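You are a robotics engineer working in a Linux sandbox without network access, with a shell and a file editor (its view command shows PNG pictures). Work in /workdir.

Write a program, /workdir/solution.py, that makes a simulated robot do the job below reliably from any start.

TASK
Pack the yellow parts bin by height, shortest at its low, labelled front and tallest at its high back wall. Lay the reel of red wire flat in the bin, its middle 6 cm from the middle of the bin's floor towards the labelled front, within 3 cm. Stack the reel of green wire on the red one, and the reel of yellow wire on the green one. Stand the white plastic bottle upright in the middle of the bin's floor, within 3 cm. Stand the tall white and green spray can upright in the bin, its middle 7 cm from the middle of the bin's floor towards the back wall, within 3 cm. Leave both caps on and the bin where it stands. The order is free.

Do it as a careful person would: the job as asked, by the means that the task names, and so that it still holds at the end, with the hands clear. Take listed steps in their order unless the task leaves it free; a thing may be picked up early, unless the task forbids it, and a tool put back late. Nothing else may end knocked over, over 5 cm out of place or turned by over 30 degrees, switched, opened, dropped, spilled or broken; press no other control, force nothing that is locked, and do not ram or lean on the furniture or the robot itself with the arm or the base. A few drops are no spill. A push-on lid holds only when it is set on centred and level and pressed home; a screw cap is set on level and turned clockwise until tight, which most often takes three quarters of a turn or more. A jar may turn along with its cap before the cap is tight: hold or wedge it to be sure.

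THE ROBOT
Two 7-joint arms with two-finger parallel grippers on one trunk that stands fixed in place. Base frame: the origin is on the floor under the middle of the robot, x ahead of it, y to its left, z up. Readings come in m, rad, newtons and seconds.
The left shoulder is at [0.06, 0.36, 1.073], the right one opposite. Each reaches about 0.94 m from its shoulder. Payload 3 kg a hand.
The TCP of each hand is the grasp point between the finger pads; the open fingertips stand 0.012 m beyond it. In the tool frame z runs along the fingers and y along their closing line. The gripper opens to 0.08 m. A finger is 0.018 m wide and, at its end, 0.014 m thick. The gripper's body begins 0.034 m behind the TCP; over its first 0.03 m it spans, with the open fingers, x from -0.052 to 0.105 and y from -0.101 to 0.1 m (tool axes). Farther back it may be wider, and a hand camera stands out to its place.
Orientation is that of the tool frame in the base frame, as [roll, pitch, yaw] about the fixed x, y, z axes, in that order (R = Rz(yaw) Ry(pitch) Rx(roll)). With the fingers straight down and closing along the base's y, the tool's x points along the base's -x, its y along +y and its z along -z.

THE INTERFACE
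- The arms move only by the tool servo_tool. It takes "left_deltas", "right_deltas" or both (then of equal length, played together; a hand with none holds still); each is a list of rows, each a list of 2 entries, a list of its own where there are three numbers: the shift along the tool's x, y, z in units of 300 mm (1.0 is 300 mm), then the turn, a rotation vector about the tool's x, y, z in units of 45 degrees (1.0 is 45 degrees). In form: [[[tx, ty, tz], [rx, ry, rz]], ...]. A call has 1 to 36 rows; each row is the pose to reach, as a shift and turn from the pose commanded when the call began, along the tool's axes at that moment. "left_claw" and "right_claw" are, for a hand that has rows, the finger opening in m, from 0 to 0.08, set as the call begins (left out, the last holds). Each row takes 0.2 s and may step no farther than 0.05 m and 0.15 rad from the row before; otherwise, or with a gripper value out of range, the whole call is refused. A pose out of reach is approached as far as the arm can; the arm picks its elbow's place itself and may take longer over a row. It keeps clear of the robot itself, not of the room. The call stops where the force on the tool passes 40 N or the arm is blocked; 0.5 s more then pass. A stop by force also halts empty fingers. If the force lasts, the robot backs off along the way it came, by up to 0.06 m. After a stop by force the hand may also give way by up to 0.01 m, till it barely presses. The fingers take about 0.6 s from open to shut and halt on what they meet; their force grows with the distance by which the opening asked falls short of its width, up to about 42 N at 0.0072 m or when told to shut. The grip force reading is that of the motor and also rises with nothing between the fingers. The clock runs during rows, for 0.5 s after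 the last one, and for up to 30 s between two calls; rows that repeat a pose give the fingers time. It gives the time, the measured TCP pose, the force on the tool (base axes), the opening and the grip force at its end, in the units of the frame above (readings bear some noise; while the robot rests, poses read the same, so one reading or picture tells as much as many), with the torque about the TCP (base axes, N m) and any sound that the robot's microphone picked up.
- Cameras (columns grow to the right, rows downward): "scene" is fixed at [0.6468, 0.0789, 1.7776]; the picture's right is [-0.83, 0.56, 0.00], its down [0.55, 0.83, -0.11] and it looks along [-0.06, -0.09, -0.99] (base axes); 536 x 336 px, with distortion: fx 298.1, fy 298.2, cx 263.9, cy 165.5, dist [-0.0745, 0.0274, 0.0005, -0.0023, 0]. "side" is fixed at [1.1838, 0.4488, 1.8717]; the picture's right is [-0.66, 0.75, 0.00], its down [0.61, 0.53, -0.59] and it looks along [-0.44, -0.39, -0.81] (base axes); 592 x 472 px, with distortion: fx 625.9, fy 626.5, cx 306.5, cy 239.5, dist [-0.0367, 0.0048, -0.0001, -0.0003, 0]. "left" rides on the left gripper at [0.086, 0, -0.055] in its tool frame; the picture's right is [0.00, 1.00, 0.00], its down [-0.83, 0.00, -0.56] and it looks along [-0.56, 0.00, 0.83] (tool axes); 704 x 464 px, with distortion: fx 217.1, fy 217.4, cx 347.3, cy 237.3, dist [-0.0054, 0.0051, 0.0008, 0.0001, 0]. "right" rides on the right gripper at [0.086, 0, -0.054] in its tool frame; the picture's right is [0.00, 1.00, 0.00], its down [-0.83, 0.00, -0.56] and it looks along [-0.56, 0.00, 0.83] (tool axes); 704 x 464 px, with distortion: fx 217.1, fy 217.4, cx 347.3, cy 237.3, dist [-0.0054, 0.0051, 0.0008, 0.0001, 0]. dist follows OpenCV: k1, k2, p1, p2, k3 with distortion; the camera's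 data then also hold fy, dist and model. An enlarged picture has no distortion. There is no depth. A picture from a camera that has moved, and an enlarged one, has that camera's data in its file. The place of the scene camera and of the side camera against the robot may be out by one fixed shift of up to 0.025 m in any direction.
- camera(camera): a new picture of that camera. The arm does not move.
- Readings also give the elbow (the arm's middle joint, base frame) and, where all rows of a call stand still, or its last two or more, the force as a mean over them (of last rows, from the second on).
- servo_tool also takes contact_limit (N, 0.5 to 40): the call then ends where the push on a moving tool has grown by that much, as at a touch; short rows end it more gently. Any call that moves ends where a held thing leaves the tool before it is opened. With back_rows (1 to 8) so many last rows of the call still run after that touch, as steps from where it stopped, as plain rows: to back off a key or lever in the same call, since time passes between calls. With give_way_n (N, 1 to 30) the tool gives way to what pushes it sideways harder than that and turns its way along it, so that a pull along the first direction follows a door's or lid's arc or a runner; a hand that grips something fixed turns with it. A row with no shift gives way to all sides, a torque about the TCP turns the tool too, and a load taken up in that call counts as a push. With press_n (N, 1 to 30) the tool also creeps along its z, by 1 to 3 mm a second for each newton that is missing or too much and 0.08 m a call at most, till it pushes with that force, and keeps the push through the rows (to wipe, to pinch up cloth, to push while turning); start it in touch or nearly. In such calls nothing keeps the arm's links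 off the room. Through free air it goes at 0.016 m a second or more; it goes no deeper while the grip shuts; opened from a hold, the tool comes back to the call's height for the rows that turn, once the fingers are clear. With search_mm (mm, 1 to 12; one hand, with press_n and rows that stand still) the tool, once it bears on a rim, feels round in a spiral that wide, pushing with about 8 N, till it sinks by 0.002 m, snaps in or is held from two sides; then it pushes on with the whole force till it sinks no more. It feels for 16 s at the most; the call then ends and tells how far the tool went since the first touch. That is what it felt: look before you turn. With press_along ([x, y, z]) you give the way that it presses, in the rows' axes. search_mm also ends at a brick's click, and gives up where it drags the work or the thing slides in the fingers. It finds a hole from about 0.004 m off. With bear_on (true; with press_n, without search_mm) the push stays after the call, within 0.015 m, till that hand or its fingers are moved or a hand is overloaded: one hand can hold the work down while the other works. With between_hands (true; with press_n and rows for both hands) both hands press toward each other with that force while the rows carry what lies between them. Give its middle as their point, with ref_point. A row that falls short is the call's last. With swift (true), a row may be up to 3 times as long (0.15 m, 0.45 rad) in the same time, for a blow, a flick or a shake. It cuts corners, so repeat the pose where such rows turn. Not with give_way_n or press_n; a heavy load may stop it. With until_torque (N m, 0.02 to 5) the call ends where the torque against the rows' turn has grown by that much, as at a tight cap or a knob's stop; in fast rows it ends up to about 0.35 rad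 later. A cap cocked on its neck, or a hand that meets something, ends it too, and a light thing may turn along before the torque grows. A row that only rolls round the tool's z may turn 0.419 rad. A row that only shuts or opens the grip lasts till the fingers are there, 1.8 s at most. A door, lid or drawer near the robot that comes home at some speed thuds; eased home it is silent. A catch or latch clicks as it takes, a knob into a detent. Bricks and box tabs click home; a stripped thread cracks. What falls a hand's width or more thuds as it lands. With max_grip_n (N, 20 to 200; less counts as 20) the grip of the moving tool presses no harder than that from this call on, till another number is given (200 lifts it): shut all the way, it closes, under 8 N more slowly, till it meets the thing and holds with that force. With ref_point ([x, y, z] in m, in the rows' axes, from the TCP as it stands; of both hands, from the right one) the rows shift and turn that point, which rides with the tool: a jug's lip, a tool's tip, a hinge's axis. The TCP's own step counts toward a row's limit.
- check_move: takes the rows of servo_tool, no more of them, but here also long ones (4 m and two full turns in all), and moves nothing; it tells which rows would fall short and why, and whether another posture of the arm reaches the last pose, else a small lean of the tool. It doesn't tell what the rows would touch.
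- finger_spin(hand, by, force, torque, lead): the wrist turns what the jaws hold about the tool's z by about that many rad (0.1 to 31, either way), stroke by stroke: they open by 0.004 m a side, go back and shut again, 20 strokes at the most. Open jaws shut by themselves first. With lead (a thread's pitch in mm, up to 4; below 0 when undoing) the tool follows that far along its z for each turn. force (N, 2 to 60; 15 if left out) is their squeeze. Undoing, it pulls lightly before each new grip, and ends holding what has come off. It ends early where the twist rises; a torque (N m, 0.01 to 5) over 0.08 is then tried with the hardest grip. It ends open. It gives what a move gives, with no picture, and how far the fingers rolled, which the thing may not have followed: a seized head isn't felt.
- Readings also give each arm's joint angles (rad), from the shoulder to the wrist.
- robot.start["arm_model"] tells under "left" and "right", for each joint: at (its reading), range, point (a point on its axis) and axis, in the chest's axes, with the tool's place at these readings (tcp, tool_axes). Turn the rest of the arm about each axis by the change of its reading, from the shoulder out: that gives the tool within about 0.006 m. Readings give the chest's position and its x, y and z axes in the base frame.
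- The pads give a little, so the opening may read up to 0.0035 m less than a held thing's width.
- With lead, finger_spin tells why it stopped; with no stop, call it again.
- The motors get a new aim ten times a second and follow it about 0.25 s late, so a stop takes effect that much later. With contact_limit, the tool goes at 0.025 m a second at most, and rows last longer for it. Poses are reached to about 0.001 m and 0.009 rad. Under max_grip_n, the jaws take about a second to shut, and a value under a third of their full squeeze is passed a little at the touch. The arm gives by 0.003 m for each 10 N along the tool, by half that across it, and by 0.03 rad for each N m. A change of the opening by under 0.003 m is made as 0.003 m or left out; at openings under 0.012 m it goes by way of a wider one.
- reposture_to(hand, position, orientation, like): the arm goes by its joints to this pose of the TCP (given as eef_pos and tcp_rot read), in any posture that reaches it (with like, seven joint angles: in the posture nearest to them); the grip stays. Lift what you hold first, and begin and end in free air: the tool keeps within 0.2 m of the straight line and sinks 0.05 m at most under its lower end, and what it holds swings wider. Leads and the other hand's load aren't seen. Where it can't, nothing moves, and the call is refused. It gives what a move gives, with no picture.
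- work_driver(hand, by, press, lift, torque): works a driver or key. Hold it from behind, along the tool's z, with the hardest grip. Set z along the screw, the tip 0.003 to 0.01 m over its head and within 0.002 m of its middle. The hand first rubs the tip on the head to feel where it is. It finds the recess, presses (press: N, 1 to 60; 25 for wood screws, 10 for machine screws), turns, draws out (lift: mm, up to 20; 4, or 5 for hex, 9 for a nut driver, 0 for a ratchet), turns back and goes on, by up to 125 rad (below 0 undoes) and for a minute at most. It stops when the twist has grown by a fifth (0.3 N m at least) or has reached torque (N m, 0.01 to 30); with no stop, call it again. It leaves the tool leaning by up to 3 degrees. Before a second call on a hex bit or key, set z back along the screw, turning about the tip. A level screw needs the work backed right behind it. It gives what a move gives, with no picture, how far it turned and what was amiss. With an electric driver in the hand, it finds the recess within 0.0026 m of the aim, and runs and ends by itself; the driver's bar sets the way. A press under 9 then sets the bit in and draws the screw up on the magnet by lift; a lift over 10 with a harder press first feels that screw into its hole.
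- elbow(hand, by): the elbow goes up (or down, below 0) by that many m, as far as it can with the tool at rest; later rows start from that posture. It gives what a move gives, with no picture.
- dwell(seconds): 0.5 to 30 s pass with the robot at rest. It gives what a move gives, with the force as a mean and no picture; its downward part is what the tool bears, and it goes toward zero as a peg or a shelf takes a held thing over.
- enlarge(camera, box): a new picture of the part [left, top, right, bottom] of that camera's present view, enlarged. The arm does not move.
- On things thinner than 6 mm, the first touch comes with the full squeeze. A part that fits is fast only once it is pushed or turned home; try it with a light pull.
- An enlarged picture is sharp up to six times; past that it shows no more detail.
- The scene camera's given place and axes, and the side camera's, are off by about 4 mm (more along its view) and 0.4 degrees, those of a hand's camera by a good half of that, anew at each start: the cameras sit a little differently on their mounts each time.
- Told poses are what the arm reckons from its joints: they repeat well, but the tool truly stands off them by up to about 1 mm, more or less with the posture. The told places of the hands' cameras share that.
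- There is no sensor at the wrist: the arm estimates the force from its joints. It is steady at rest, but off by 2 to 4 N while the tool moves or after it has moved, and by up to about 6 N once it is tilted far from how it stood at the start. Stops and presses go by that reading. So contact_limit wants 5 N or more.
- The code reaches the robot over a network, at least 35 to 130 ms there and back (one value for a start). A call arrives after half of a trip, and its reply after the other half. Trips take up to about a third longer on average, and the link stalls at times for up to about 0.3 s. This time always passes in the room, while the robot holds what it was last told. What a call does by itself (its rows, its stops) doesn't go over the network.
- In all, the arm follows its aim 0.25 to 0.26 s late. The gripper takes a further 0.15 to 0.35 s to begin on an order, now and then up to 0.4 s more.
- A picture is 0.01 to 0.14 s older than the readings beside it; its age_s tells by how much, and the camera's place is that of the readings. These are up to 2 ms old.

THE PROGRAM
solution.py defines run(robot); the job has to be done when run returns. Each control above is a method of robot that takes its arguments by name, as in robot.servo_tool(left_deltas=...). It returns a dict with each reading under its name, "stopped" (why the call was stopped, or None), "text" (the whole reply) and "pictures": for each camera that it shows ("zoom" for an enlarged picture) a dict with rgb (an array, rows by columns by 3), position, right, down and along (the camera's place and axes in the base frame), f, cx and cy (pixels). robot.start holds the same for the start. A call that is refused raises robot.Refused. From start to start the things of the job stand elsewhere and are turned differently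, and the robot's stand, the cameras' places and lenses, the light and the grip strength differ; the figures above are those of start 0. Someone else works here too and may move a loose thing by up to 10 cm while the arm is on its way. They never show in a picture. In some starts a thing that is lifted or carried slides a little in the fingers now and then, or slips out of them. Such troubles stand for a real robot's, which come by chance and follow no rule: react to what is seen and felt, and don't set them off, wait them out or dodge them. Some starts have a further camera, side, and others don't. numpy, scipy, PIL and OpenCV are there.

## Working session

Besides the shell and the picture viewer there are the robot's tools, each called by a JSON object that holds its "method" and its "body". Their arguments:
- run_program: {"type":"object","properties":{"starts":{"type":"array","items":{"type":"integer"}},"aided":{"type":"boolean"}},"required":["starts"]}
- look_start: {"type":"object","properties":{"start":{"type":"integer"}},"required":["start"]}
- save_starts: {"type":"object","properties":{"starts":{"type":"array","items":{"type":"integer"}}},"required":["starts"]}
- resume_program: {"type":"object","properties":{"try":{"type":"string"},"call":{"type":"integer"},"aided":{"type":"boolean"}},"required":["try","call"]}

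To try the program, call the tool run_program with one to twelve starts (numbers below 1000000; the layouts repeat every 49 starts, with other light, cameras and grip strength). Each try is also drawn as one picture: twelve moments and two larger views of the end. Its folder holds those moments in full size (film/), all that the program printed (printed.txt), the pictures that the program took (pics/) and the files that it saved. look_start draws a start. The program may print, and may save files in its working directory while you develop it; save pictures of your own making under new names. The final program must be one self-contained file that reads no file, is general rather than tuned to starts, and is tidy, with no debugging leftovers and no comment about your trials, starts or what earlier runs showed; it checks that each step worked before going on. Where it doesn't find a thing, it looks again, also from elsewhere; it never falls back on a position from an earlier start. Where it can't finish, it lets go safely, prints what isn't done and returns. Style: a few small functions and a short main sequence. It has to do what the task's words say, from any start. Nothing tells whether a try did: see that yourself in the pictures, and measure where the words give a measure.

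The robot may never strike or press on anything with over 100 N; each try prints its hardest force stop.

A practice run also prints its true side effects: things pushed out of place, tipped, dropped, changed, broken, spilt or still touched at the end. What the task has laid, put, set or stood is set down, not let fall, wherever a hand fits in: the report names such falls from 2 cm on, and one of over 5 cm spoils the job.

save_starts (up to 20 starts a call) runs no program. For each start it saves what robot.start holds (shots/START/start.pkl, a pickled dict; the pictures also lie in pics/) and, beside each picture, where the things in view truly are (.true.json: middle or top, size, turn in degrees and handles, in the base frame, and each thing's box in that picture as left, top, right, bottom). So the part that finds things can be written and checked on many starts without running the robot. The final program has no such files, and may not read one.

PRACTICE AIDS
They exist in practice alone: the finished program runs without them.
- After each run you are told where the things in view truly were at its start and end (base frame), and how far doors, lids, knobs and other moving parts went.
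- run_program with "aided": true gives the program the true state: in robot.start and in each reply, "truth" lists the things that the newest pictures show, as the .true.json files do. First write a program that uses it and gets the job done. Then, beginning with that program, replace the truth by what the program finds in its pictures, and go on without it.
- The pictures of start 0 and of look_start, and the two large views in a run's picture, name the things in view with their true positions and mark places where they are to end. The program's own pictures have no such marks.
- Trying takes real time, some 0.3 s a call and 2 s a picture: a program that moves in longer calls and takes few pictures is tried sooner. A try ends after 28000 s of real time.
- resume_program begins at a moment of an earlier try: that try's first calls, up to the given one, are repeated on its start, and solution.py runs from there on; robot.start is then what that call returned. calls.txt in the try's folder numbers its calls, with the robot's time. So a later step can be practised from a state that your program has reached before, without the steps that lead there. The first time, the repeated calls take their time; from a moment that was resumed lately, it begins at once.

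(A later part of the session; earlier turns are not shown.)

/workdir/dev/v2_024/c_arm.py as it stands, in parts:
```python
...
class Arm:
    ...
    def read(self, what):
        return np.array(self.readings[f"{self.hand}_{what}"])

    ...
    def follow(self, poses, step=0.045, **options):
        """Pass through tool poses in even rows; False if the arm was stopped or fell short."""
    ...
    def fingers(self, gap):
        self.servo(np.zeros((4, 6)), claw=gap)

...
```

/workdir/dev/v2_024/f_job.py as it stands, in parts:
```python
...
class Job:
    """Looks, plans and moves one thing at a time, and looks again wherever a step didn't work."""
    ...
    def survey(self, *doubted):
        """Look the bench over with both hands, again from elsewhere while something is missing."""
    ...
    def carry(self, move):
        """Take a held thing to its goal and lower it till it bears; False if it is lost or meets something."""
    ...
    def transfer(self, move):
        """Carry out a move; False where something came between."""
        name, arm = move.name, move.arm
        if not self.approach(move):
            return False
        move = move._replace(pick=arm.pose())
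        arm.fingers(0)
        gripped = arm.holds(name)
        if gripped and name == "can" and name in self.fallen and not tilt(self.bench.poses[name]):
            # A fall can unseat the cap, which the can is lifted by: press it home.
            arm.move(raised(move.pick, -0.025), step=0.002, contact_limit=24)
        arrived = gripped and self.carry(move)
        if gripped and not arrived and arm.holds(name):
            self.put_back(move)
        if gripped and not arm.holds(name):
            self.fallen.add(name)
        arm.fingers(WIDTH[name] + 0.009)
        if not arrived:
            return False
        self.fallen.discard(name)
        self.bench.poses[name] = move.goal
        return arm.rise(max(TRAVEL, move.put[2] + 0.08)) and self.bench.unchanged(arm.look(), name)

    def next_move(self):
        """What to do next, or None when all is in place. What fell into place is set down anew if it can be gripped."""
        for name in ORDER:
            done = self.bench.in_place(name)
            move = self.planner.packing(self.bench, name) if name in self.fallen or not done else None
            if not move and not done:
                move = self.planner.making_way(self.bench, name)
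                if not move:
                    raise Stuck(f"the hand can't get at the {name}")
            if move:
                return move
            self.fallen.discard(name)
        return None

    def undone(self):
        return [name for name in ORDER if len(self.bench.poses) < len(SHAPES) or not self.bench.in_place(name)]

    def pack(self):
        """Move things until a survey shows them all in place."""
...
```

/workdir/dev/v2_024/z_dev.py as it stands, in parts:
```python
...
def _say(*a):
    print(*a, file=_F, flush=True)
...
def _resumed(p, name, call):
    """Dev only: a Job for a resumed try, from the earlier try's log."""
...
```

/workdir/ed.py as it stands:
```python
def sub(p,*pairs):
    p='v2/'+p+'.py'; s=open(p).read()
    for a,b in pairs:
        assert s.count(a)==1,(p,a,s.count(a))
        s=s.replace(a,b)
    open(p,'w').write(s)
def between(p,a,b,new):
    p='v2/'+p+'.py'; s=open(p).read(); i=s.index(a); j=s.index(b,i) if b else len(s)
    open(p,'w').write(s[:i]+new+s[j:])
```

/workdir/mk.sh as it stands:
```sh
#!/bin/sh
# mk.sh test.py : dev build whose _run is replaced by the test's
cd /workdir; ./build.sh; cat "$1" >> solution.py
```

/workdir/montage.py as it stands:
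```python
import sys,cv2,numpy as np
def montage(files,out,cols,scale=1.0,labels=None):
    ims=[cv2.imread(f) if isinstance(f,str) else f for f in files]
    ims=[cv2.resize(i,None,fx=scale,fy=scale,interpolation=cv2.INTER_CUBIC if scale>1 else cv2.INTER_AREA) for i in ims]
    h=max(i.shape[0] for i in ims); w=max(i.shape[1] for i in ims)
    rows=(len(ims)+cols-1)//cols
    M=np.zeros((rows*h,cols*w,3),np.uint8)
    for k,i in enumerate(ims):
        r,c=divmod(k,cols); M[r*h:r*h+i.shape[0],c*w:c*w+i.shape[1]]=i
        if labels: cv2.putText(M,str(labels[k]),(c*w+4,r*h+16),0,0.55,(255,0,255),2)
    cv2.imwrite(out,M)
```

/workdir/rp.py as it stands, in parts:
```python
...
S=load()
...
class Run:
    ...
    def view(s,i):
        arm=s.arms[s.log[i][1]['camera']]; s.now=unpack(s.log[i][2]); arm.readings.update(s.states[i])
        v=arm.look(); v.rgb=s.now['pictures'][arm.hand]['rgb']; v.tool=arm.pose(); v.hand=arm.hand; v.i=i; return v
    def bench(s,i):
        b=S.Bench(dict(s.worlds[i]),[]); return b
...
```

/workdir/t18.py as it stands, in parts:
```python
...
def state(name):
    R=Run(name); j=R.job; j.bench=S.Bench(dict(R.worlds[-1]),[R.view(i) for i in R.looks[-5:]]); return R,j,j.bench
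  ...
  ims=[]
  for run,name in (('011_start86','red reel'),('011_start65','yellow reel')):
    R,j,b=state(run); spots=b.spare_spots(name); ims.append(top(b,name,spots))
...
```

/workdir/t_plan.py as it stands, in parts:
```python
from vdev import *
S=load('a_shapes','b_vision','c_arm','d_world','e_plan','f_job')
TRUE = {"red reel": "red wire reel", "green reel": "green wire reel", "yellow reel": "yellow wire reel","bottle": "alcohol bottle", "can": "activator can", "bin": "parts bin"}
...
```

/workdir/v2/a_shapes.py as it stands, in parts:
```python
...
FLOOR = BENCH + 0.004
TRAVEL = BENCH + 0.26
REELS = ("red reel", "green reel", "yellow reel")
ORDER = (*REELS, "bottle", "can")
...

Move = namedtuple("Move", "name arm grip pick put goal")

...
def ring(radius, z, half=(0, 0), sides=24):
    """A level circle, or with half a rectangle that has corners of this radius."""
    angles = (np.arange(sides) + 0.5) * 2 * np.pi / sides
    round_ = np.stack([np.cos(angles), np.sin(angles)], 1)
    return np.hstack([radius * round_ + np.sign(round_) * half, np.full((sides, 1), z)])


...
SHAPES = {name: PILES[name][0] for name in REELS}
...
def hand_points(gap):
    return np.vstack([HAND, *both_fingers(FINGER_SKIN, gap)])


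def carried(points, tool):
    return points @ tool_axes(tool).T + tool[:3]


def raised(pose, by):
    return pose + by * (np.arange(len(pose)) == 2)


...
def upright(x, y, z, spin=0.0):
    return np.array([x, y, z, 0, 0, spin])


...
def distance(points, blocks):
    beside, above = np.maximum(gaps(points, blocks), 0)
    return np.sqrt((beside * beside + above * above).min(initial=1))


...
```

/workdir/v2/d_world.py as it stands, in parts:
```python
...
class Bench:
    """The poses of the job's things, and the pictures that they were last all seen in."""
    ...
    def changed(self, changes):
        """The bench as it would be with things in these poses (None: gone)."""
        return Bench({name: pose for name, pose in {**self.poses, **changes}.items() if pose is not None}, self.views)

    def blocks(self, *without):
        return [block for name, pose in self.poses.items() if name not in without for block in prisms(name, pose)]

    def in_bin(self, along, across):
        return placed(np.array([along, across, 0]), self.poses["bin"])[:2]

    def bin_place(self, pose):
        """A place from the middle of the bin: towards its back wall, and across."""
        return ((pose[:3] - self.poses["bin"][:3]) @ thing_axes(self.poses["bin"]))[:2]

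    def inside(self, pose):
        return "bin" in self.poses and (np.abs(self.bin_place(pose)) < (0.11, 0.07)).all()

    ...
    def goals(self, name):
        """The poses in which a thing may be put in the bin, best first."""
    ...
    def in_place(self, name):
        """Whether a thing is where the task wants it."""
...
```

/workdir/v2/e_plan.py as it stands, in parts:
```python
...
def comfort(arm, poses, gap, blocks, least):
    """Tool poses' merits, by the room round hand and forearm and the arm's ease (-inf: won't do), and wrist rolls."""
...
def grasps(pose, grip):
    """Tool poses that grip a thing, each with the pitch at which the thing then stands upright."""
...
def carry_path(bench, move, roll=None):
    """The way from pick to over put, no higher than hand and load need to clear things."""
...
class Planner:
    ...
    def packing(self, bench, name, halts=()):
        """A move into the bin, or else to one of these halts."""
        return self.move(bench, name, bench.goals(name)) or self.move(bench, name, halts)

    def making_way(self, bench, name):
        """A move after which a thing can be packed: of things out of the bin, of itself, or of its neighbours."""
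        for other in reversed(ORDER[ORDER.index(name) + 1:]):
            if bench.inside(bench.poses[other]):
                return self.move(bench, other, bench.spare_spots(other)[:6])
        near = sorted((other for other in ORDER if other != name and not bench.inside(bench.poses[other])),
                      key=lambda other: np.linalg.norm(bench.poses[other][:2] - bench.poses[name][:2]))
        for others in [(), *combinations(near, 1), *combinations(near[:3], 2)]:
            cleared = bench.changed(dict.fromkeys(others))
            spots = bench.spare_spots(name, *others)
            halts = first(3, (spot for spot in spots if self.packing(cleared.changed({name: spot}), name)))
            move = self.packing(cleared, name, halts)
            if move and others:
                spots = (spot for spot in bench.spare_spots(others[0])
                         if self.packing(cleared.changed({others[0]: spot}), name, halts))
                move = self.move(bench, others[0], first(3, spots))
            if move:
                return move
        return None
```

```bash
cd /workdir; cp dev/v2_024/e_plan.py v2/e_plan.py; cat > t25.py <<'E'
from rp import *
b=S.Bench({'bin':S.upright(0.66,0,S.BENCH+0.0625,0)},[]); walls=b.blocks()
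for name,zs in (('red',(0.801,0.807)),('green',(0.807,))):
  for z in zs:
    print(name,'tcp z',z,'room mm by (pitch,yaw); columns u')
    us=(-0.051,-0.054,-0.057,-0.06,-0.063)
    for v in (0.011,0.014):
      for pitch,yaws in ((10,(90,270)),(21,(80,90,100,260,270,280))):
        row=[]
        for u in us:
            row.append(max(S.distance(S.carried(S.hand_points(0.062),np.array([0.66+u,v,z,np.radians(y),np.radians(pitch)])),walls) for y in yaws)*1000)
        print('  v',v,'pitch',pitch,np.round(row,1))
E
python3 t25.py
```

```text
red tcp z 0.801 room mm by (pitch,yaw); columns u
  v 0.011 pitch 10 [0. 0. 0. 0. 0.]
  v 0.011 pitch 21 [0. 0. 0. 0. 0.]
  v 0.014 pitch 10 [0. 0. 0. 0. 0.]
  v 0.014 pitch 21 [0. 0. 0. 0. 0.]
red tcp z 0.807 room mm by (pitch,yaw); columns u
  v 0.011 pitch 10 [0. 0. 0. 0. 0.]
  v 0.011 pitch 21 [0.9 0.9 0.  0.  0. ]
  v 0.014 pitch 10 [2. 0. 0. 0. 0.]
  v 0.014 pitch 21 [3.8 1.1 0.  0.  0. ]
green tcp z 0.807 room mm by (pitch,yaw); columns u
  v 0.011 pitch 10 [0. 0. 0. 0. 0.]
  v 0.011 pitch 21 [0.9 0.9 0.  0.  0. ]
  v 0.014 pitch 10 [2. 0. 0. 0. 0.]
  v 0.014 pitch 21 [3.8 1.1 0.  0.  0. ]
```

```bash
cd /workdir; cat > t26.py <<'E'
from t18 import *
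run=sys.argv[1]
R,j,b0=state(run); w0=R.worlds[R.looks[3]]; b0.views=[R.view(i) for i in R.looks[:4]]
vs=(0,0.007,0.014,0.021,0.028)
print(run,'grip mm of the green reel; columns v',vs)
for u in map(float,sys.argv[2:]):
    row=[]
    for v in vs:
        b=b0.changed({n:w0[n] for n in S.ORDER}); b.poses['red reel']=S.upright(*b.in_bin(u,v),S.FLOOR+.012)
        m=j.planner.packing(b,'green reel'); ok=b.in_place('red reel')
        row.append(('%2.0f'%(m.grip*1000) if m else '--')+('*' if ok else ' '))
    print(u,row,flush=True)
E
nproc; (python3 t26.py 025_start39 -0.082 -0.075 & python3 t26.py 025_start39 -0.068 -0.06 & python3 t26.py 025_start39 -0.052 -0.044 & python3 t26.py 025_start39 -0.038 -0.032 ; wait) | sort
```

```text
2
-0.032 ['13*', ' 7*', ' 7 ', ' 7 ', ' 7 ']
-0.038 ['13*', ' 7*', ' 7*', ' 7 ', ' 7 ']
-0.044 ['13*', ' 7*', ' 7*', ' 7*', ' 7 ']
-0.052 ['13*', ' 7*', ' 7*', ' 7*', ' 7*']
-0.06 ['--*', '13*', '13*', ' 7*', ' 7*']
-0.068 ['--*', '--*', '--*', '--*', '--*']
-0.075 ['--*', '--*', '--*', '--*', '-- ']
-0.082 ['--*', '--*', '--*', '-- ', '-- ']
025_start39 grip mm of the green reel; columns v (0, 0.007, 0.014, 0.021, 0.028)
025_start39 grip mm of the green reel; columns v (0, 0.007, 0.014, 0.021, 0.028)
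025_start39 grip mm of the green reel; columns v (0, 0.007, 0.014, 0.021, 0.028)
025_start39 grip mm of the green reel; columns v (0, 0.007, 0.014, 0.021, 0.028)
```

```bash
cd /workdir; python3 - <<'E'
from ed import *
sub('a_shapes', ('''Move = namedtuple("Move", "name arm grip pick put goal")''',
 '''# With a shove, the thing only serves to push another that far from put, and is then taken back.
Move = namedtuple("Move", "name arm grip pick put goal shove", defaults=[None])'''))
s=open('v2/e_plan.py').read().rstrip('\n')+'''

    def shoving(self, bench, name):
        """A move of the can that pushes a reel over the bin's floor, to its place or to where the hand can grip it."""
        pose, side = bench.poses[name], np.sign(bench.bin_place(bench.poses["red reel"])[1])
        if name not in REELS or not bench.inside(pose) or pose[2] > FLOOR + 0.02:
            return None
        place = (-0.051, 0.014 * side) if name == "red reel" else (-0.01, -0.04 * side)
        wanted = bench.in_bin(*place) - pose[:2]
        for way in sorted(ring(1, 0, sides=36)[:, :2], key=lambda way: -way @ wanted)[:10]:
            foot = np.append(pose[:2] - 0.059 * way, FLOOR)
            if bench.inside(foot) and distance(foot[None], bench.blocks("can")) > 0.03:
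                move = self.move(bench, "can", [upright(*raised(foot, SHAPES["can"].height / 2))])
                return move and move._replace(shove=way * (way @ wanted + 0.006))
        return None


'''
open('v2/e_plan.py','w').write(s)
sub('f_job', ('''        arrived = gripped and self.carry(move)
''','''        arrived = gripped and self.carry(move)
        if arrived and move.shove is not None:
            low, arrived = raised(arm.pose(), 0.006), False
            arm.follow(np.array([low, low + np.pad(move.shove, (0, 3))]), step=0.004, contact_limit=7)
'''), ('''self.planner.making_way(self.bench, name)
''','''self.planner.making_way(self.bench, name) or self.planner.shoving(self.bench, name)
'''))
E
tail -c 200 dev/v2_024/e_plan.py | cat -A | tail -5; head -3 v2/f_job.py
cat > dev/r4.py <<'E'
def _run(p):
    job = _resumed(p, '025_start39', 18)
    arm = job.arms[0]
    job.bench.poses['red reel'] = upright(*arm.pose()[:2], FLOOR + .012)
    pose = arm.pose(); pose[:2] = job.bench.in_bin(*_SPOT)
    arm.move(pose, step=0.02); arm.move(raised(pose, 0.825 - pose[2]), step=0.004, contact_limit=7)
    arm.fingers(0.062); job.fallen.add('red reel')
    job.survey('red reel')
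    try:
        job.pack()
    except Stuck as e:
        print('Stuck', e)
    print(job.undone())
_SPOT = (-0.03, -0.016)
E
./mk.sh dev/r4.py
```

```text
self.packing(cleared.changed({others[0]: spot}), name, halts))$
                move = self.move(bench, others[0], first(3, spots))$
            if move:$
                return move$
        return None$


# ---------------------------------------------------------------- the job
1067 solution.py
```

{"method": "resume_program", "body": {"try": "025_start39", "call": 18, "aided": true}}

```text
start 39: the program ran to its end; ended at 328 s after 108 calls; force stops 0; side effects: red wire reel was let fall 3 cm into its place; picture: runs/029_start39/film.png
truly, at the start (base frame, m): red wire reel middle [0.59, -0.3, 0.772], turned -90.0 degrees; parts bin top [0.66, 0.0, 0.764], turned -90.0 degrees; green wire reel middle [0.59, -0.18, 0.772], turned -90.0 degrees; yellow wire reel middle [0.625, 0.13, 0.772], turned 177.0 degrees; alcohol bottle middle [0.739, -0.244, 0.818], turned 82.0 degrees; activator can middle [0.679, -0.357, 0.837], turned -109.0 degrees; can cap middle [0.679, -0.357, 0.92], turned -109.0 degrees; parts bin middle [0.66, 0.0, 0.822], turned -90.0 degrees; lid middle [0.739, -0.244, 0.87], turned 82.0 degrees; radio aerial middle [0.823, 0.123, 0.859], turned to 0.6 degrees (shut -45.0, open 3.0); motor lead middle [0.847, 0.185, 0.863], turned to -0.0 degrees (shut 0.0, open 60.0); battery socket middle [0.871, 0.157, 0.869], turned to 0.0 degrees (shut -25.0, open 0.0); rear wheel middle [0.832, 0.168, 0.796], turned to 0.0 degrees (shut 0.0, open 360.0); video loom middle [0.887, 0.199, 0.898], turned to -0.0 degrees (shut -25.0, open 25.0); cab door middle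 [0.841, 0.292, 0.862], turned to 0.0 degrees (shut 0.0, open 65.0); tweezers middle [0.87, 0.053, 0.764], turned -90.0 degrees
truly, at the end (base frame, m): red wire reel middle [0.609, -0.014, 0.776], turned -98.0 degrees; parts bin top [0.66, 0.0, 0.764], turned -90.0 degrees; green wire reel middle [0.613, -0.014, 0.8], turned -100.0 degrees; yellow wire reel middle [0.611, -0.009, 0.824], turned 173.0 degrees; alcohol bottle middle [0.671, -0.001, 0.822], turned 92.0 degrees; activator can middle [0.733, 0.001, 0.841], turned -79.0 degrees; can cap middle [0.733, 0.001, 0.924], turned -79.0 degrees; lid middle [0.671, 0.0, 0.874], turned 92.0 degrees; parts bin middle [0.66, 0.0, 0.822], turned -90.0 degrees; radio aerial middle [0.823, 0.123, 0.859], turned to 0.6 degrees (shut -45.0, open 3.0); battery socket middle [0.871, 0.157, 0.869], turned to 0.0 degrees (shut -25.0, open 0.0); video lead middle [0.899, 0.211, 0.935], turned to 0.0 degrees (shut -50.0, open 50.0); motor lead middle [0.847, 0.185, 0.863], turned to -0.0 degrees (shut 0.0, open 60.0); video loom middle [0.887, 0.199, 0.898], turned to -0.0 degrees (shut -25.0, open 25.0); cooling fan middle [0.9, 0.247, 0.946], turned to 0.0 degrees (shut 0.0, open 360.0); video aerial middle [0.917, 0.248, 0.961], turned to 0.0 degrees (shut -50.0, open 50.0)
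truly, parts that move: radio aerial turns from -45 (shut) to 3 (open) degrees: 0.6 at the start, 0.6 to 0.6 on the way, 0.6 at the end; motor lead turns from 0 (shut) to 60 (open) degrees: -0 at the start, -0 to -0 on the way, -0 at the end; battery socket turns from -25 (shut) to 0 (open) degrees: 0 at the start, 0 to 0 on the way, 0 at the end; rear wheel turns from 0 (shut) to 360 (open) degrees: 0 at the start, 0 to 0 on the way, 0 at the end; video loom turns from -25 (shut) to 25 (open) degrees: -0 at the start, -0 to -0 on the way, -0 at the end; cab door turns from 0 (shut) to 65 (open) degrees: 0 at the start, 0 to 0 on the way, 0 at the end; front wheel turns from 0 (shut) to 360 (open) degrees: 0 at the start, 0 to 0 on the way, 0 at the end; jumper wires turns from -50 (shut) to 50 (open) degrees: -0 at the start, -0 to -0 on the way, -0 at the end
[]
```

```bash
cd /workdir; head -48 runs/029_start39/trace.txt | cut -c1-180
```

```text
    1 t56 r rows2 [0.63, -0.017, 0.911] gap 0.0521  
    2 t61 r rows22 [0.631, -0.016, 0.825] gap 0.0521  
    3 t63 r rows4 [0.631, -0.016, 0.825] gap 0.0619  
    4 t65 r rows5 [0.631, -0.016, 1.02] gap 0.0619  
    5 t68 r rows11 [0.63, -0.401, 1.15] gap 0.0802  
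    6 t70 l rows5 [0.629, 0.402, 1.151] gap 0.0802  
    9 t72 r rows6 [0.629, -0.14, 1.149] gap 0.0802  
    10 t75 l rows6 [0.632, 0.14, 1.15] gap 0.0802  
    13 t78 l rows9 [0.422, 0.448, 1.119] gap 0.0802  
    14 t80 l rows0 [0.42, 0.45, 1.12] gap 0.0802  
    15 t82 r rows4 [0.63, -0.0, 1.15] gap 0.0802  
SURVEY 9s missing [] doubted (('red reel',),): red -0,0 | gre 0,0 | yel 0,0 | bot 0,0 a0 | can 0,0 | bin 0,0 a0
PLAN 76s -> ('can', 'right', 0.0755, [0.679, -0.357, 0.928, 1.047, 0.0], [0.69, -0.021, 0.931, 1.571, 0.0])
    17 t114 r rows9 [0.68, -0.357, 1.019] gap 0.0680  
  LOOK True can 1,1
    19 t117 r rows5 [0.68, -0.356, 0.977] gap 0.0680  
  LOOK True can 1,1
    21 t120 r rows5 [0.68, -0.355, 0.928] gap 0.0680  
    22 t122 r rows4 [0.68, -0.355, 0.928] gap 0.0517  
    23 t126 r rows21 [0.688, -0.129, 1.071] gap 0.0517  
    24 t128 r rows7 [0.69, -0.02, 1.071] gap 0.0517  
    25 t134 r rows22 [0.691, -0.022, 0.982] gap 0.0517  
    26 t137 r rows15 [0.691, -0.022, 0.932] gap 0.0517 stopped in row 15 (right hand): the force on the tool changed by as much as was asked; the commanded 
    27 t140 r rows9 [0.662, -0.019, 0.938] gap 0.0517  
    28 t141 r rows4 [0.661, -0.019, 1.091] gap 0.0517  
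    29 t144 r rows8 [0.68, -0.355, 1.091] gap 0.0517  
    30 t150 r rows20 [0.681, -0.356, 1.012] gap 0.0517  
    31 t154 r rows20 [0.68, -0.355, 0.934] gap 0.0517  
    32 t155 r rows3 [0.68, -0.356, 0.928] gap 0.0517  
    33 t157 r rows4 [0.68, -0.356, 0.928] gap 0.0608  
DONE can False can 1,2 true [0.679, -0.358, 0.852, 0.0, -19.0]
    34 t158 r rows3 [0.68, -0.356, 1.016] gap 0.0608  
    35 t161 r rows8 [0.628, -0.4, 1.15] gap 0.0798  
    36 t162 l rows5 [0.63, 0.399, 1.15] gap 0.0802  
    39 t164 r rows6 [0.63, -0.139, 1.15] gap 0.0798  
    40 t166 l rows6 [0.63, 0.14, 1.15] gap 0.0802  
    43 t169 l rows9 [0.42, 0.451, 1.119] gap 0.0802  
    44 t170 r rows4 [0.63, -0.0, 1.15] gap 0.0798  
SURVEY 8s missing [] doubted ((),): red -1,0 | gre 0,0 | yel 0,0 | bot 0,0 a0 | can 1,2 | bin 0,0 a0
PLAN 3s -> ('green reel', 'right', 0.007, [0.59, -0.18, 0.779, 1.745, 0.367], [0.613, -0.014, 0.807, 1.571, 0.37])
    46 t186 r rows14 [0.591, -0.179, 1.02] gap 0.0688  
  LOOK True gre -1,-2
    48 t194 r rows20 [0.59, -0.183, 0.829] gap 0.0688  
  LOOK True gre -0,-0
    50 t197 r rows5 [0.589, -0.18, 0.78] gap 0.0688  
    51 t198 r rows4 [0.589, -0.18, 0.78] gap 0.0532  
    52 t202 r rows15 [0.614, -0.013, 0.914] gap 0.0532  
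    53 t207 r rows22 [0.613, -0.015, 0.828] gap 0.0532  
```

View /workdir/runs/029_start39/film.png

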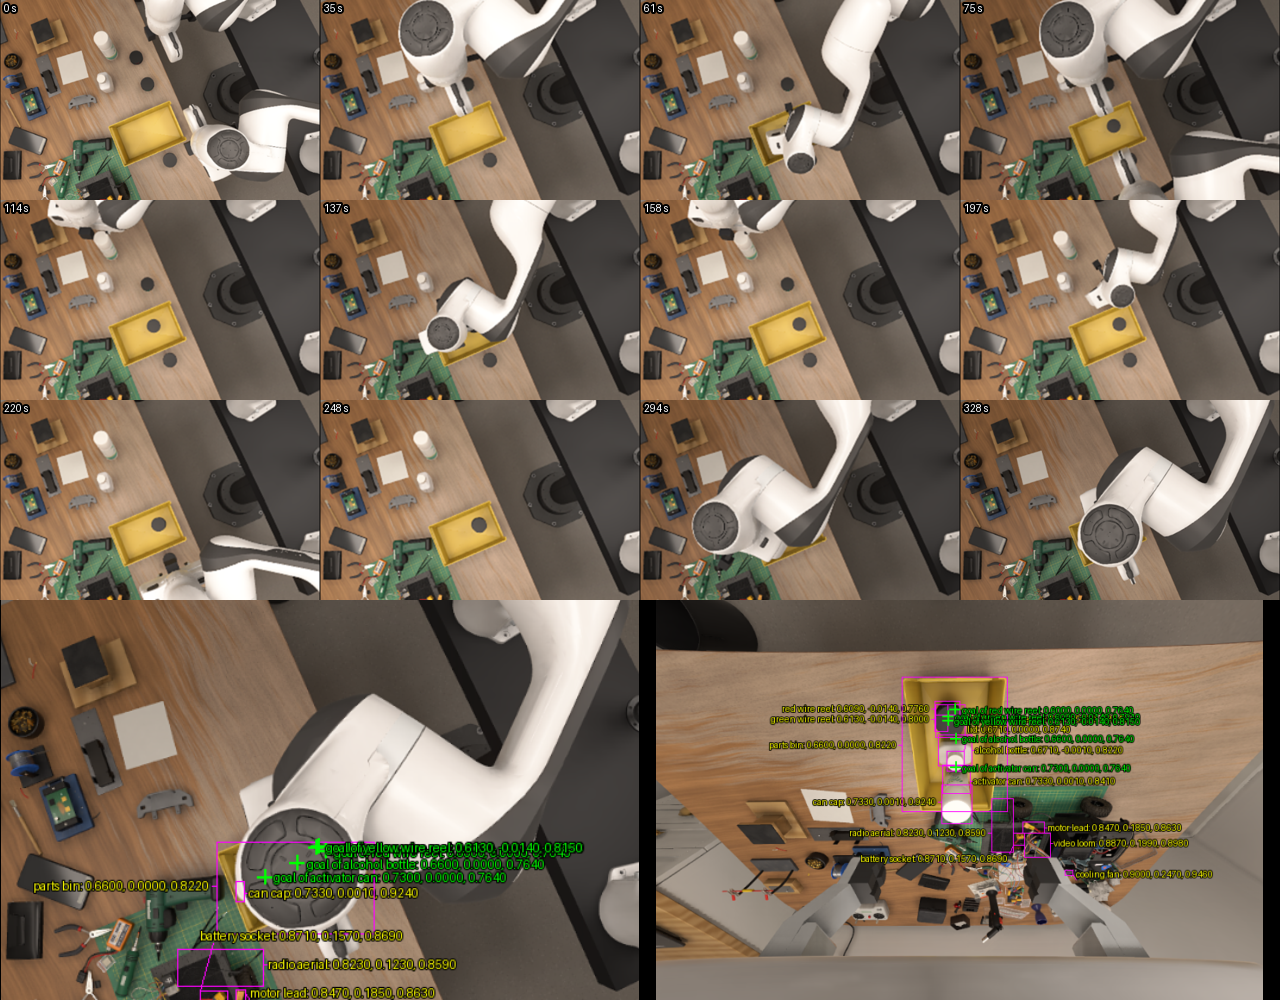

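```bash
cd /workdir; cat > t27.py <<'E'
from t18 import *
R,j,b0=state('025_start39'); w0=R.worlds[R.looks[3]]; b0.views=[R.view(i) for i in R.looks[:4]]
P=j.planner; real=P.move; name=sys.argv[1]
def grippable(b):
    return any(np.isfinite(S.comfort(j.arms[0],S.grasps(b.poses[name],g)[0],0.069,b.blocks(name),.004)[0]).any() for g in (0.02,))
P.move=lambda b,n,goals: S.Move(n,None,0,0,0,goals[0])
vs=(0,0.01,0.02,0.03,0.04) if name=='red reel' else (-0.04,-0.02,-0.01,0,0.01,0.02,0.03,0.04)
print(name,vs)
for u in np.arange(-0.08,0.051,0.01):
    row=[]
    for v in vs:
        b=b0.changed({n:w0[n] for n in S.ORDER}); b.poses['red reel']=S.upright(*b.in_bin(-.051,-.014),S.FLOOR+.012)
        b.poses[name]=S.upright(*b.in_bin(u,v+1e-4),S.FLOOR+.012); o=''
        if name!='red reel' and np.hypot(u+.051,v+.014)<.054: row.append('.'); continue
        for k in range(4):
            if b.in_place(name): o+='ok'; break
            if grippable(b): o+='G'; break
            m=P.shoving(b,name)
            if not m: o+='X'; break
            n=np.linalg.norm(m.shove); b.poses[name][:2]+=m.shove*(n-.006)/n; o+=f'{(n-.006)*1000:.0f}>'
            if name!='red reel' and np.linalg.norm(b.poses[name][:2]-b.poses['red reel'][:2])<.054: o+='!'
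        row.append(o)
    print(f'{u:6.2f}',''.join(f'{o:14}' for o in row),flush=True)
E
python3 t27.py 'red reel' > /tmp/a.txt & python3 t27.py 'green reel' > /tmp/b.txt; wait; cat /tmp/a.txt /tmp/b.txt
```

```text
red reel (0, 0.01, 0.02, 0.03, 0.04)
 -0.08 ok            ok            ok            X             X             
 -0.07 ok            ok            ok            X             X             
 -0.06 ok            ok            ok            X             X             
 -0.05 ok            ok            ok            X             X             
 -0.04 ok            ok            ok            X             X             
 -0.03 25>ok         21>ok         22>ok         22>ok         X             
 -0.02 34>ok         31>ok         32>ok         32>ok         29>X          
 -0.01 43>ok         41>ok         41>ok         42>ok         39>X          
 -0.00 53>ok         51>ok         51>ok         52>ok         49>X          
  0.01 63>ok         61>ok         61>ok         62>ok         58>X          
  0.02 72>ok         70>X          70>ok         64>X          62>X          
  0.03 74>X          69>X          63>X          57>X          X             
  0.04 X             X             X             X             X             
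  0.05 X             X             X             X             X             
green reel (-0.04, -0.02, -0.01, 0, 0.01, 0.02, 0.03, 0.04)
 -0.08 .             .             .             .             .             .             .             X             
 -0.07 .             .             .             .             .             .             .             X             
 -0.06 .             .             .             .             .             .             .             X             
 -0.05 .             .             .             .             .             .             .             X             
 -0.04 .             .             .             .             .             .             .             X             
 -0.03 .             .             .             .             .             .             .             X             
 -0.02 .             .             .             .             .             .             .             X             
 -0.01 .             .             .             .             .             .             10>X          X             
 -0.00 X             .             .             .             30>X          22>1>X        14>X          10>X          
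  0.01 X             X             39>!X         39>!X         36>X          28>0>X        22>0>X        20>X          
  0.02 X             44>!X         48>!X         47>!X         42>0>X        36>X          32>1>X        29>X          
  0.03 X             X             X             56>X          50>X          44>X          38>X          33>X          
  0.04 X             X             X             X             53>X          45>X          37>X          X             
  0.05 X             X             X             X             X             43>X          X             X             
```

```bash
cd /workdir; cat > t28.py <<'E'
from rp import *
b=S.Bench({'bin':S.upright(0.66,0,S.BENCH+0.0625,0)},[]); walls=b.blocks()
vs=(0.028,0.032,0.036,0.04)
for gap in (0.069,):
  hand=S.hand_points(gap)
  for grip in (0.013,0.02):
    print('gap',gap,'grip',grip,'cols v',vs)
    for u in np.arange(-0.05,0.011,0.01):
        row=[]
        for v in vs:
            row.append(max((S.distance(S.carried(hand,np.array([0.66+u,v,0.776+grip,np.radians(y),p])),walls)*1000,np.degrees(p),y) for y in (80,85,90,95,100,260,265,270,275,280) for p in S.PITCHES))
        print(f'{u:5.2f}',' '.join(f'{a:4.1f}({p:3.0f},{y:3d})' for a,p,y in row))
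E
python3 t28.py
```

```text
gap 0.069 grip 0.013 cols v (0.028, 0.032, 0.036, 0.04)
-0.05  0.0( 48,280)  0.0( 48,280)  0.0( 48,280)  0.0( 48,280)
-0.04  0.0( 48,280)  0.0( 48,280)  0.0( 48,280)  0.0( 48,280)
-0.03  0.0( 48,280)  0.0( 48,280)  0.0( 48,280)  0.0( 48,280)
-0.02  0.0( 48,280)  0.0( 48,280)  0.0( 48,280)  0.0( 48,280)
-0.01  0.0( 48,280)  0.0( 48,280)  0.0( 48,280)  0.0( 48,280)
 0.00  0.0( 48,280)  0.0( 48,280)  0.0( 48,280)  0.0( 48,280)
 0.01  0.0( 48,280)  0.0( 48,280)  0.0( 48,280)  0.0( 48,280)
gap 0.069 grip 0.02 cols v (0.028, 0.032, 0.036, 0.04)
-0.05  0.0( 48,280)  0.0( 48,280)  0.0( 48,280)  0.0( 48,280)
-0.04  0.0( 48,280)  0.0( 48,280)  0.0( 48,280)  0.0( 48,280)
-0.03  0.0( 48,280)  0.0( 48,280)  0.0( 48,280)  0.0( 48,280)
-0.02  0.0( 48,280)  0.0( 21,265)  0.0( 21,265)  0.0( 21,265)
-0.01  1.0( 21,270)  2.5( 21,275)  2.6( 21,275)  2.7( 21,280)
 0.00  1.0( 21,270)  2.5( 21,270)  2.6( 21,270)  2.8( 21,270)
 0.01  0.0( 48,280)  0.0( 48,280)  0.0( 48,280)  0.0( 48,280)
```

```bash
cd /workdir; python3 - <<'E'
from ed import *
between('e_plan','    def shoving(self',None,'''    def shoving(self, bench):
        """The fingers don't reach a reel on the bin's floor: a move of the can that pushes the red one to its place."""
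        here = bench.poses["red reel"][:2]
        wanted = min((goal[:2] - here for goal in bench.goals("red reel")), key=np.linalg.norm)
        for way in sorted(ring(1, 0, sides=36)[:, :2], key=lambda way: -way @ wanted)[:8]:
            foot = np.append(here - 0.059 * way, FLOOR)
            if bench.inside(foot) and distance(foot[None], bench.blocks("can")) > 0.03:
                move = self.move(bench, "can", [upright(*raised(foot, SHAPES["can"].height / 2))])
                return move and move._replace(shove=way * (way @ wanted + 0.006))
        return None
''')
sub('e_plan', ('''                return move
        return None

    def shoving''','''                return move
        return self.shoving(bench) if name == "red reel" else None

    def shoving'''),
 ('''"""A move after which a thing can be packed: of things out of the bin, of itself, or of its neighbours."""''',
  '''"""A move that helps to get a thing in place: of things out of the bin, of itself, or of its neighbours."""'''))
sub('f_job', (''' or self.planner.shoving(self.bench, name)''',''),
 ('''"""Carry out a move; False where something came between."""''','''"""Carry out a move; False where things have to be looked over again."""'''))
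E
cat > dev/r5.py <<'E'
_carry = Job.carry
_SPOTS = [(-0.025, 0.025), (0.0, -0.015), (-0.03, 0.0), (0.012, 0.005)]
def _astray(self, move):
    if move.name != 'red reel' or getattr(self, 'astray', 0) or not self.bench.inside(move.goal):
        return _carry(self, move)
    self.astray, arm = 1, move.arm
    u, v = _SPOTS[int(self.bench.poses['green reel'][0] * 1e5) % 4]
    put = move.put.copy(); put[:2] = self.bench.in_bin(u, abs(v) * np.sign(self.bench.bin_place(move.goal)[1]))
    if not arm.follow(carry_path(self.bench, move._replace(put=put), arm.read("joint angles")[6]), step=0.02):
        return False
    arm.move(raised(put, 0.02), step=0.004, contact_limit=7)
    _say('ASTRAY', u, v); print('astray', u, v)
    arm.fingers(0.062)
    return False
Job.carry = _astray
E
./mk.sh dev/r5.py; diff dev/v2_024/f_job.py v2/f_job.py
```

```text
1062 solution.py
72c72
<         """Carry out a move; False where something came between."""
---
>         """Carry out a move; False where things have to be looked over again."""
82a83,85
>         if arrived and move.shove is not None:
>             low, arrived = raised(arm.pose(), 0.006), False
>             arm.follow(np.array([low, low + np.pad(move.shove, (0, 3))]), step=0.004, contact_limit=7)
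```

{"method": "run_program", "body": {"starts": [131,132,133,134], "aided": true}}

```text
start 131: the program ran to its end; ended at 236 s after 94 calls; force stops 0; side effects: red wire reel was let fall 4 cm into its place; picture: runs/030_start131/film.png
truly, at the start (base frame, m): red wire reel middle [0.658, -0.191, 0.772], turned 66.0 degrees; parts bin top [0.697, 0.11, 0.764], turned -124.0 degrees; green wire reel middle [0.655, -0.078, 0.772], turned 172.0 degrees; yellow wire reel middle [0.686, 0.41, 0.772], turned 153.0 degrees; alcohol bottle middle [0.778, -0.192, 0.818], turned -2.0 degrees; activator can middle [0.665, -0.376, 0.837], turned -70.0 degrees; can cap middle [0.665, -0.376, 0.92], turned -70.0 degrees; parts bin middle [0.697, 0.11, 0.822], turned -124.0 degrees; lid middle [0.778, -0.192, 0.87], turned -2.0 degrees; radio aerial middle [0.873, 0.223, 0.859], turned to 0.6 degrees (shut -45.0, open 3.0); motor lead middle [0.897, 0.286, 0.863], turned to -0.0 degrees (shut 0.0, open 60.0); battery socket middle [0.921, 0.257, 0.869], turned to 0.0 degrees (shut -25.0, open 0.0); rear wheel middle [0.881, 0.268, 0.796], turned to 0.0 degrees (shut 0.0, open 360.0); cab door middle [0.891, 0.392, 0.862], turned to 0.0 degrees (shut 0.0, open 65.0); video loom middle [0.937, 0.299, 0.898], turned to -0.0 degrees (shut -25.0, open 25.0); video lead middle [0.949, 0.311, 0.935], turned to 0.0 degrees (shut -50.0, open 50.0)
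truly, at the end (base frame, m): red wire reel middle [0.672, 0.125, 0.776], turned 133.0 degrees; green wire reel middle [0.667, 0.119, 0.8], turned -160.0 degrees; yellow wire reel middle [0.667, 0.12, 0.824], turned 170.0 degrees; alcohol bottle middle [0.712, 0.1, 0.822], turned 55.0 degrees; activator can middle [0.764, 0.067, 0.841], turned -83.0 degrees
truly, parts that move: radio aerial turns from -45 (shut) to 3 (open) degrees: 0.6 at the start, 0.6 to 0.6 on the way, 0.6 at the end; motor lead turns from 0 (shut) to 60 (open) degrees: -0 at the start, -0 to -0 on the way, -0 at the end; battery socket turns from -25 (shut) to 0 (open) degrees: 0 at the start, 0 to 0 on the way, 0 at the end; rear wheel turns from 0 (shut) to 360 (open) degrees: 0 at the start, 0 to 0 on the way, 0 at the end; cab door turns from 0 (shut) to 65 (open) degrees: 0 at the start, 0 to 0 on the way, 0 at the end; video loom turns from -25 (shut) to 25 (open) degrees: -0 at the start, -0 to -0 on the way, -0 at the end; video lead turns from -50 (shut) to 50 (open) degrees: 0 at the start, 0 to 0 on the way, 0 at the end; cooling fan turns from 0 (shut) to 360 (open) degrees: 0 at the start, 0 to 0 on the way, 0 at the end
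astray -0.03 0.0
The bin is packed.

start 132: the program ran to its end; ended at 355 s after 131 calls; force stops 0; side effects: none; picture: runs/030_start132/film.png
truly, at the start (base frame, m): red wire reel middle [0.665, -0.305, 0.772], turned -126.0 degrees; parts bin top [0.71, 0.05, 0.764], turned -90.0 degrees; green wire reel middle [0.646, -0.205, 0.772], turned -13.0 degrees; yellow wire reel middle [0.653, 0.216, 0.772], turned -27.0 degrees; alcohol bottle middle [0.722, -0.188, 0.818], turned -81.0 degrees; activator can middle [0.789, -0.364, 0.837], turned 103.0 degrees; parts bin middle [0.71, 0.05, 0.822], turned -90.0 degrees; lid middle [0.722, -0.188, 0.87], turned -81.0 degrees; can cap middle [0.789, -0.364, 0.92], turned 103.0 degrees; radio aerial middle [0.873, 0.173, 0.859], turned to 0.6 degrees (shut -45.0, open 3.0); motor lead middle [0.897, 0.235, 0.863], turned to -0.0 degrees (shut 0.0, open 60.0)
truly, at the end (base frame, m): red wire reel middle [0.662, 0.038, 0.776], turned -42.0 degrees; parts bin top [0.71, 0.05, 0.764], turned -90.0 degrees; green wire reel middle [0.668, 0.039, 0.8], turned -72.0 degrees; yellow wire reel middle [0.665, 0.038, 0.824], turned 143.0 degrees; alcohol bottle middle [0.723, 0.051, 0.822], turned -91.0 degrees; activator can middle [0.787, 0.05, 0.841], turned 153.0 degrees
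truly, parts that move: radio aerial turns from -45 (shut) to 3 (open) degrees: 0.6 at the start, 0.6 to 0.6 on the way, 0.6 at the end; motor lead turns from 0 (shut) to 60 (open) degrees: -0 at the start, -0 to -0 on the way, -0 at the end; truck camera turns from 0 (shut) to 48 (open) degrees: -0 at the start, -0 to -0 on the way, -0 at the end; cab door turns from 0 (shut) to 65 (open) degrees: 0 at the start, 0 to 0 on the way, 0 at the end; cooling fan turns from 0 (shut) to 360 (open) degrees: 0 at the start, 0 to 0 on the way, 0 at the end; video lead turns from -50 (shut) to 50 (open) degrees: 0 at the start, 0 to 0 on the way, 0 at the end; video loom turns from -25 (shut) to 25 (open) degrees: -0 at the start, -0 to -0 on the way, -0 at the end; front wheel turns from 0 (shut) to 360 (open) degrees: 0 at the start, 0 to 0 on the way, 0 at the end
astray 0.0 -0.015
The bin is packed.

start 133: the program ran to its end; ended at 340 s after 126 calls; force stops 0; side effects: none; picture: runs/030_start133/film.png
truly, at the start (base frame, m): red wire reel middle [0.59, -0.25, 0.772], turned -90.0 degrees; parts bin top [0.66, 0.05, 0.764], turned -90.0 degrees; green wire reel middle [0.614, -0.167, 0.772], turned -132.0 degrees; yellow wire reel middle [0.622, 0.313, 0.772], turned 8.0 degrees; alcohol bottle middle [0.677, -0.31, 0.818], turned 48.0 degrees; activator can middle [0.668, -0.485, 0.837], turned 83.0 degrees; parts bin middle [0.66, 0.05, 0.822], turned -90.0 degrees; lid middle [0.677, -0.31, 0.87], turned 48.0 degrees; radio aerial middle [0.823, 0.173, 0.859], turned to 0.6 degrees (shut -45.0, open 3.0); motor lead middle [0.847, 0.236, 0.863], turned to -0.0 degrees (shut 0.0, open 60.0); battery socket middle [0.871, 0.207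, 0.869], turned to 0.0 degrees (shut -25.0, open 0.0); can cap middle [0.668, -0.485, 0.92], turned 83.0 degrees; rear wheel middle [0.831, 0.218, 0.796], turned to 0.0 degrees (shut 0.0, open 360.0); video loom middle [0.887, 0.249, 0.898], turned to -0.0 degrees (shut -25.0, open 25.0); video lead middle [0.899, 0.261, 0.935], turned to 0.0 degrees (shut -50.0, open 50.0); cooling fan middle [0.9, 0.297, 0.946], turned to 0.0 degrees (shut 0.0, open 360.0)
truly, at the end (base frame, m): red wire reel middle [0.611, 0.045, 0.776], turned -136.0 degrees; parts bin top [0.66, 0.05, 0.764], turned -90.0 degrees; green wire reel middle [0.61, 0.04, 0.8], turned -172.0 degrees; yellow wire reel middle [0.609, 0.04, 0.824], turned -11.0 degrees; alcohol bottle middle [0.668, 0.048, 0.822], turned 88.0 degrees; activator can middle [0.729, 0.05, 0.841], turned 123.0 degrees
truly, parts that move: radio aerial turns from -45 (shut) to 3 (open) degrees: 0.6 at the start, 0.6 to 0.6 on the way, 0.6 at the end; motor lead turns from 0 (shut) to 60 (open) degrees: -0 at the start, -0 to -0 on the way, -0 at the end; battery socket turns from -25 (shut) to 0 (open) degrees: 0 at the start, 0 to 0 on the way, 0 at the end; rear wheel turns from 0 (shut) to 360 (open) degrees: 0 at the start, 0 to 0 on the way, 0 at the end; video loom turns from -25 (shut) to 25 (open) degrees: -0 at the start, -0 to -0 on the way, -0 at the end; video lead turns from -50 (shut) to 50 (open) degrees: 0 at the start, 0 to 0 on the way, 0 at the end; cooling fan turns from 0 (shut) to 360 (open) degrees: 0 at the start, 0 to 0 on the way, 0 at the end; truck camera turns from 0 (shut) to 48 (open) degrees: -0 at the start, -0 to -0 on the way, -0 at the end
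astray 0.0 -0.015
The bin is packed.

start 134: the program ran to its end; ended at 342 s after 128 calls; force stops 0; side effects: wire reel red was dropped, not set down; picture: runs/030_start134/film.png
truly, at the start (base frame, m): red wire reel middle [0.592, -0.324, 0.772], turned 11.0 degrees; parts bin top [0.642, 0.056, 0.764], turned -111.0 degrees; green wire reel middle [0.561, -0.128, 0.772], turned 132.0 degrees; yellow wire reel middle [0.592, 0.247, 0.772], turned -35.0 degrees; alcohol bottle middle [0.687, -0.134, 0.818], turned -7.0 degrees; activator can middle [0.735, -0.442, 0.837], turned 176.0 degrees; radio aerial middle [0.823, 0.173, 0.859], turned to 0.6 degrees (shut -45.0, open 3.0); motor lead middle [0.847, 0.235, 0.863], turned to -0.0 degrees (shut 0.0, open 60.0); video lead middle [0.899, 0.261, 0.935], turned to 0.0 degrees (shut -50.0, open 50.0); video loom middle [0.887, 0.249, 0.898], turned to -0.0 degrees (shut -25.0, open 25.0); battery socket middle [0.871, 0.207, 0.869], turned to 0.0 degrees (shut -25.0, open 0.0); parts bin middle [0.642, 0.056, 0.822], turned -111.0 degrees; cooling fan middle [0.9, 0.297, 0.946], turned to 0.0 degrees (shut 0.0, open 360.0); cab door middle [0.841, 0.342, 0.862], turned to 0.0 degrees (shut 0.0, open 65.0); video aerial middle [0.917, 0.298, 0.961], turned to 0.0 degrees (shut -50.0, open 50.0); rear wheel middle [0.832, 0.218, 0.796], turned to 0.0 degrees (shut 0.0, open 360.0)
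truly, at the end (base frame, m): red wire reel middle [0.592, 0.065, 0.776], turned 69.0 degrees; parts bin top [0.644, 0.055, 0.764], turned -111.0 degrees; green wire reel middle [0.59, 0.058, 0.8], turned -139.0 degrees; yellow wire reel middle [0.59, 0.058, 0.824], turned 125.0 degrees; alcohol bottle middle [0.653, 0.049, 0.822], turned 72.0 degrees; activator can middle [0.711, 0.029, 0.841], turned -155.0 degrees
truly, parts that move: radio aerial turns from -45 (shut) to 3 (open) degrees: 0.6 at the start, 0.6 to 0.6 on the way, 0.6 at the end; motor lead turns from 0 (shut) to 60 (open) degrees: -0 at the start, -0 to -0 on the way, -0 at the end; video lead turns from -50 (shut) to 50 (open) degrees: 0 at the start, 0 to 0 on the way, 0 at the end; video loom turns from -25 (shut) to 25 (open) degrees: -0 at the start, -0 to -0 on the way, -0 at the end; battery socket turns from -25 (shut) to 0 (open) degrees: 0 at the start, 0 to 0 on the way, 0 at the end; cooling fan turns from 0 (shut) to 360 (open) degrees: 0 at the start, 0 to 0 on the way, 0 at the end; cab door turns from 0 (shut) to 65 (open) degrees: 0 at the start, 0 to 0 on the way, 0 at the end; video aerial turns from -50 (shut) to 50 (open) degrees: 0 at the start, 0 to 0 on the way, 0 at the end
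astray 0.012 0.005
The bin is packed.
```

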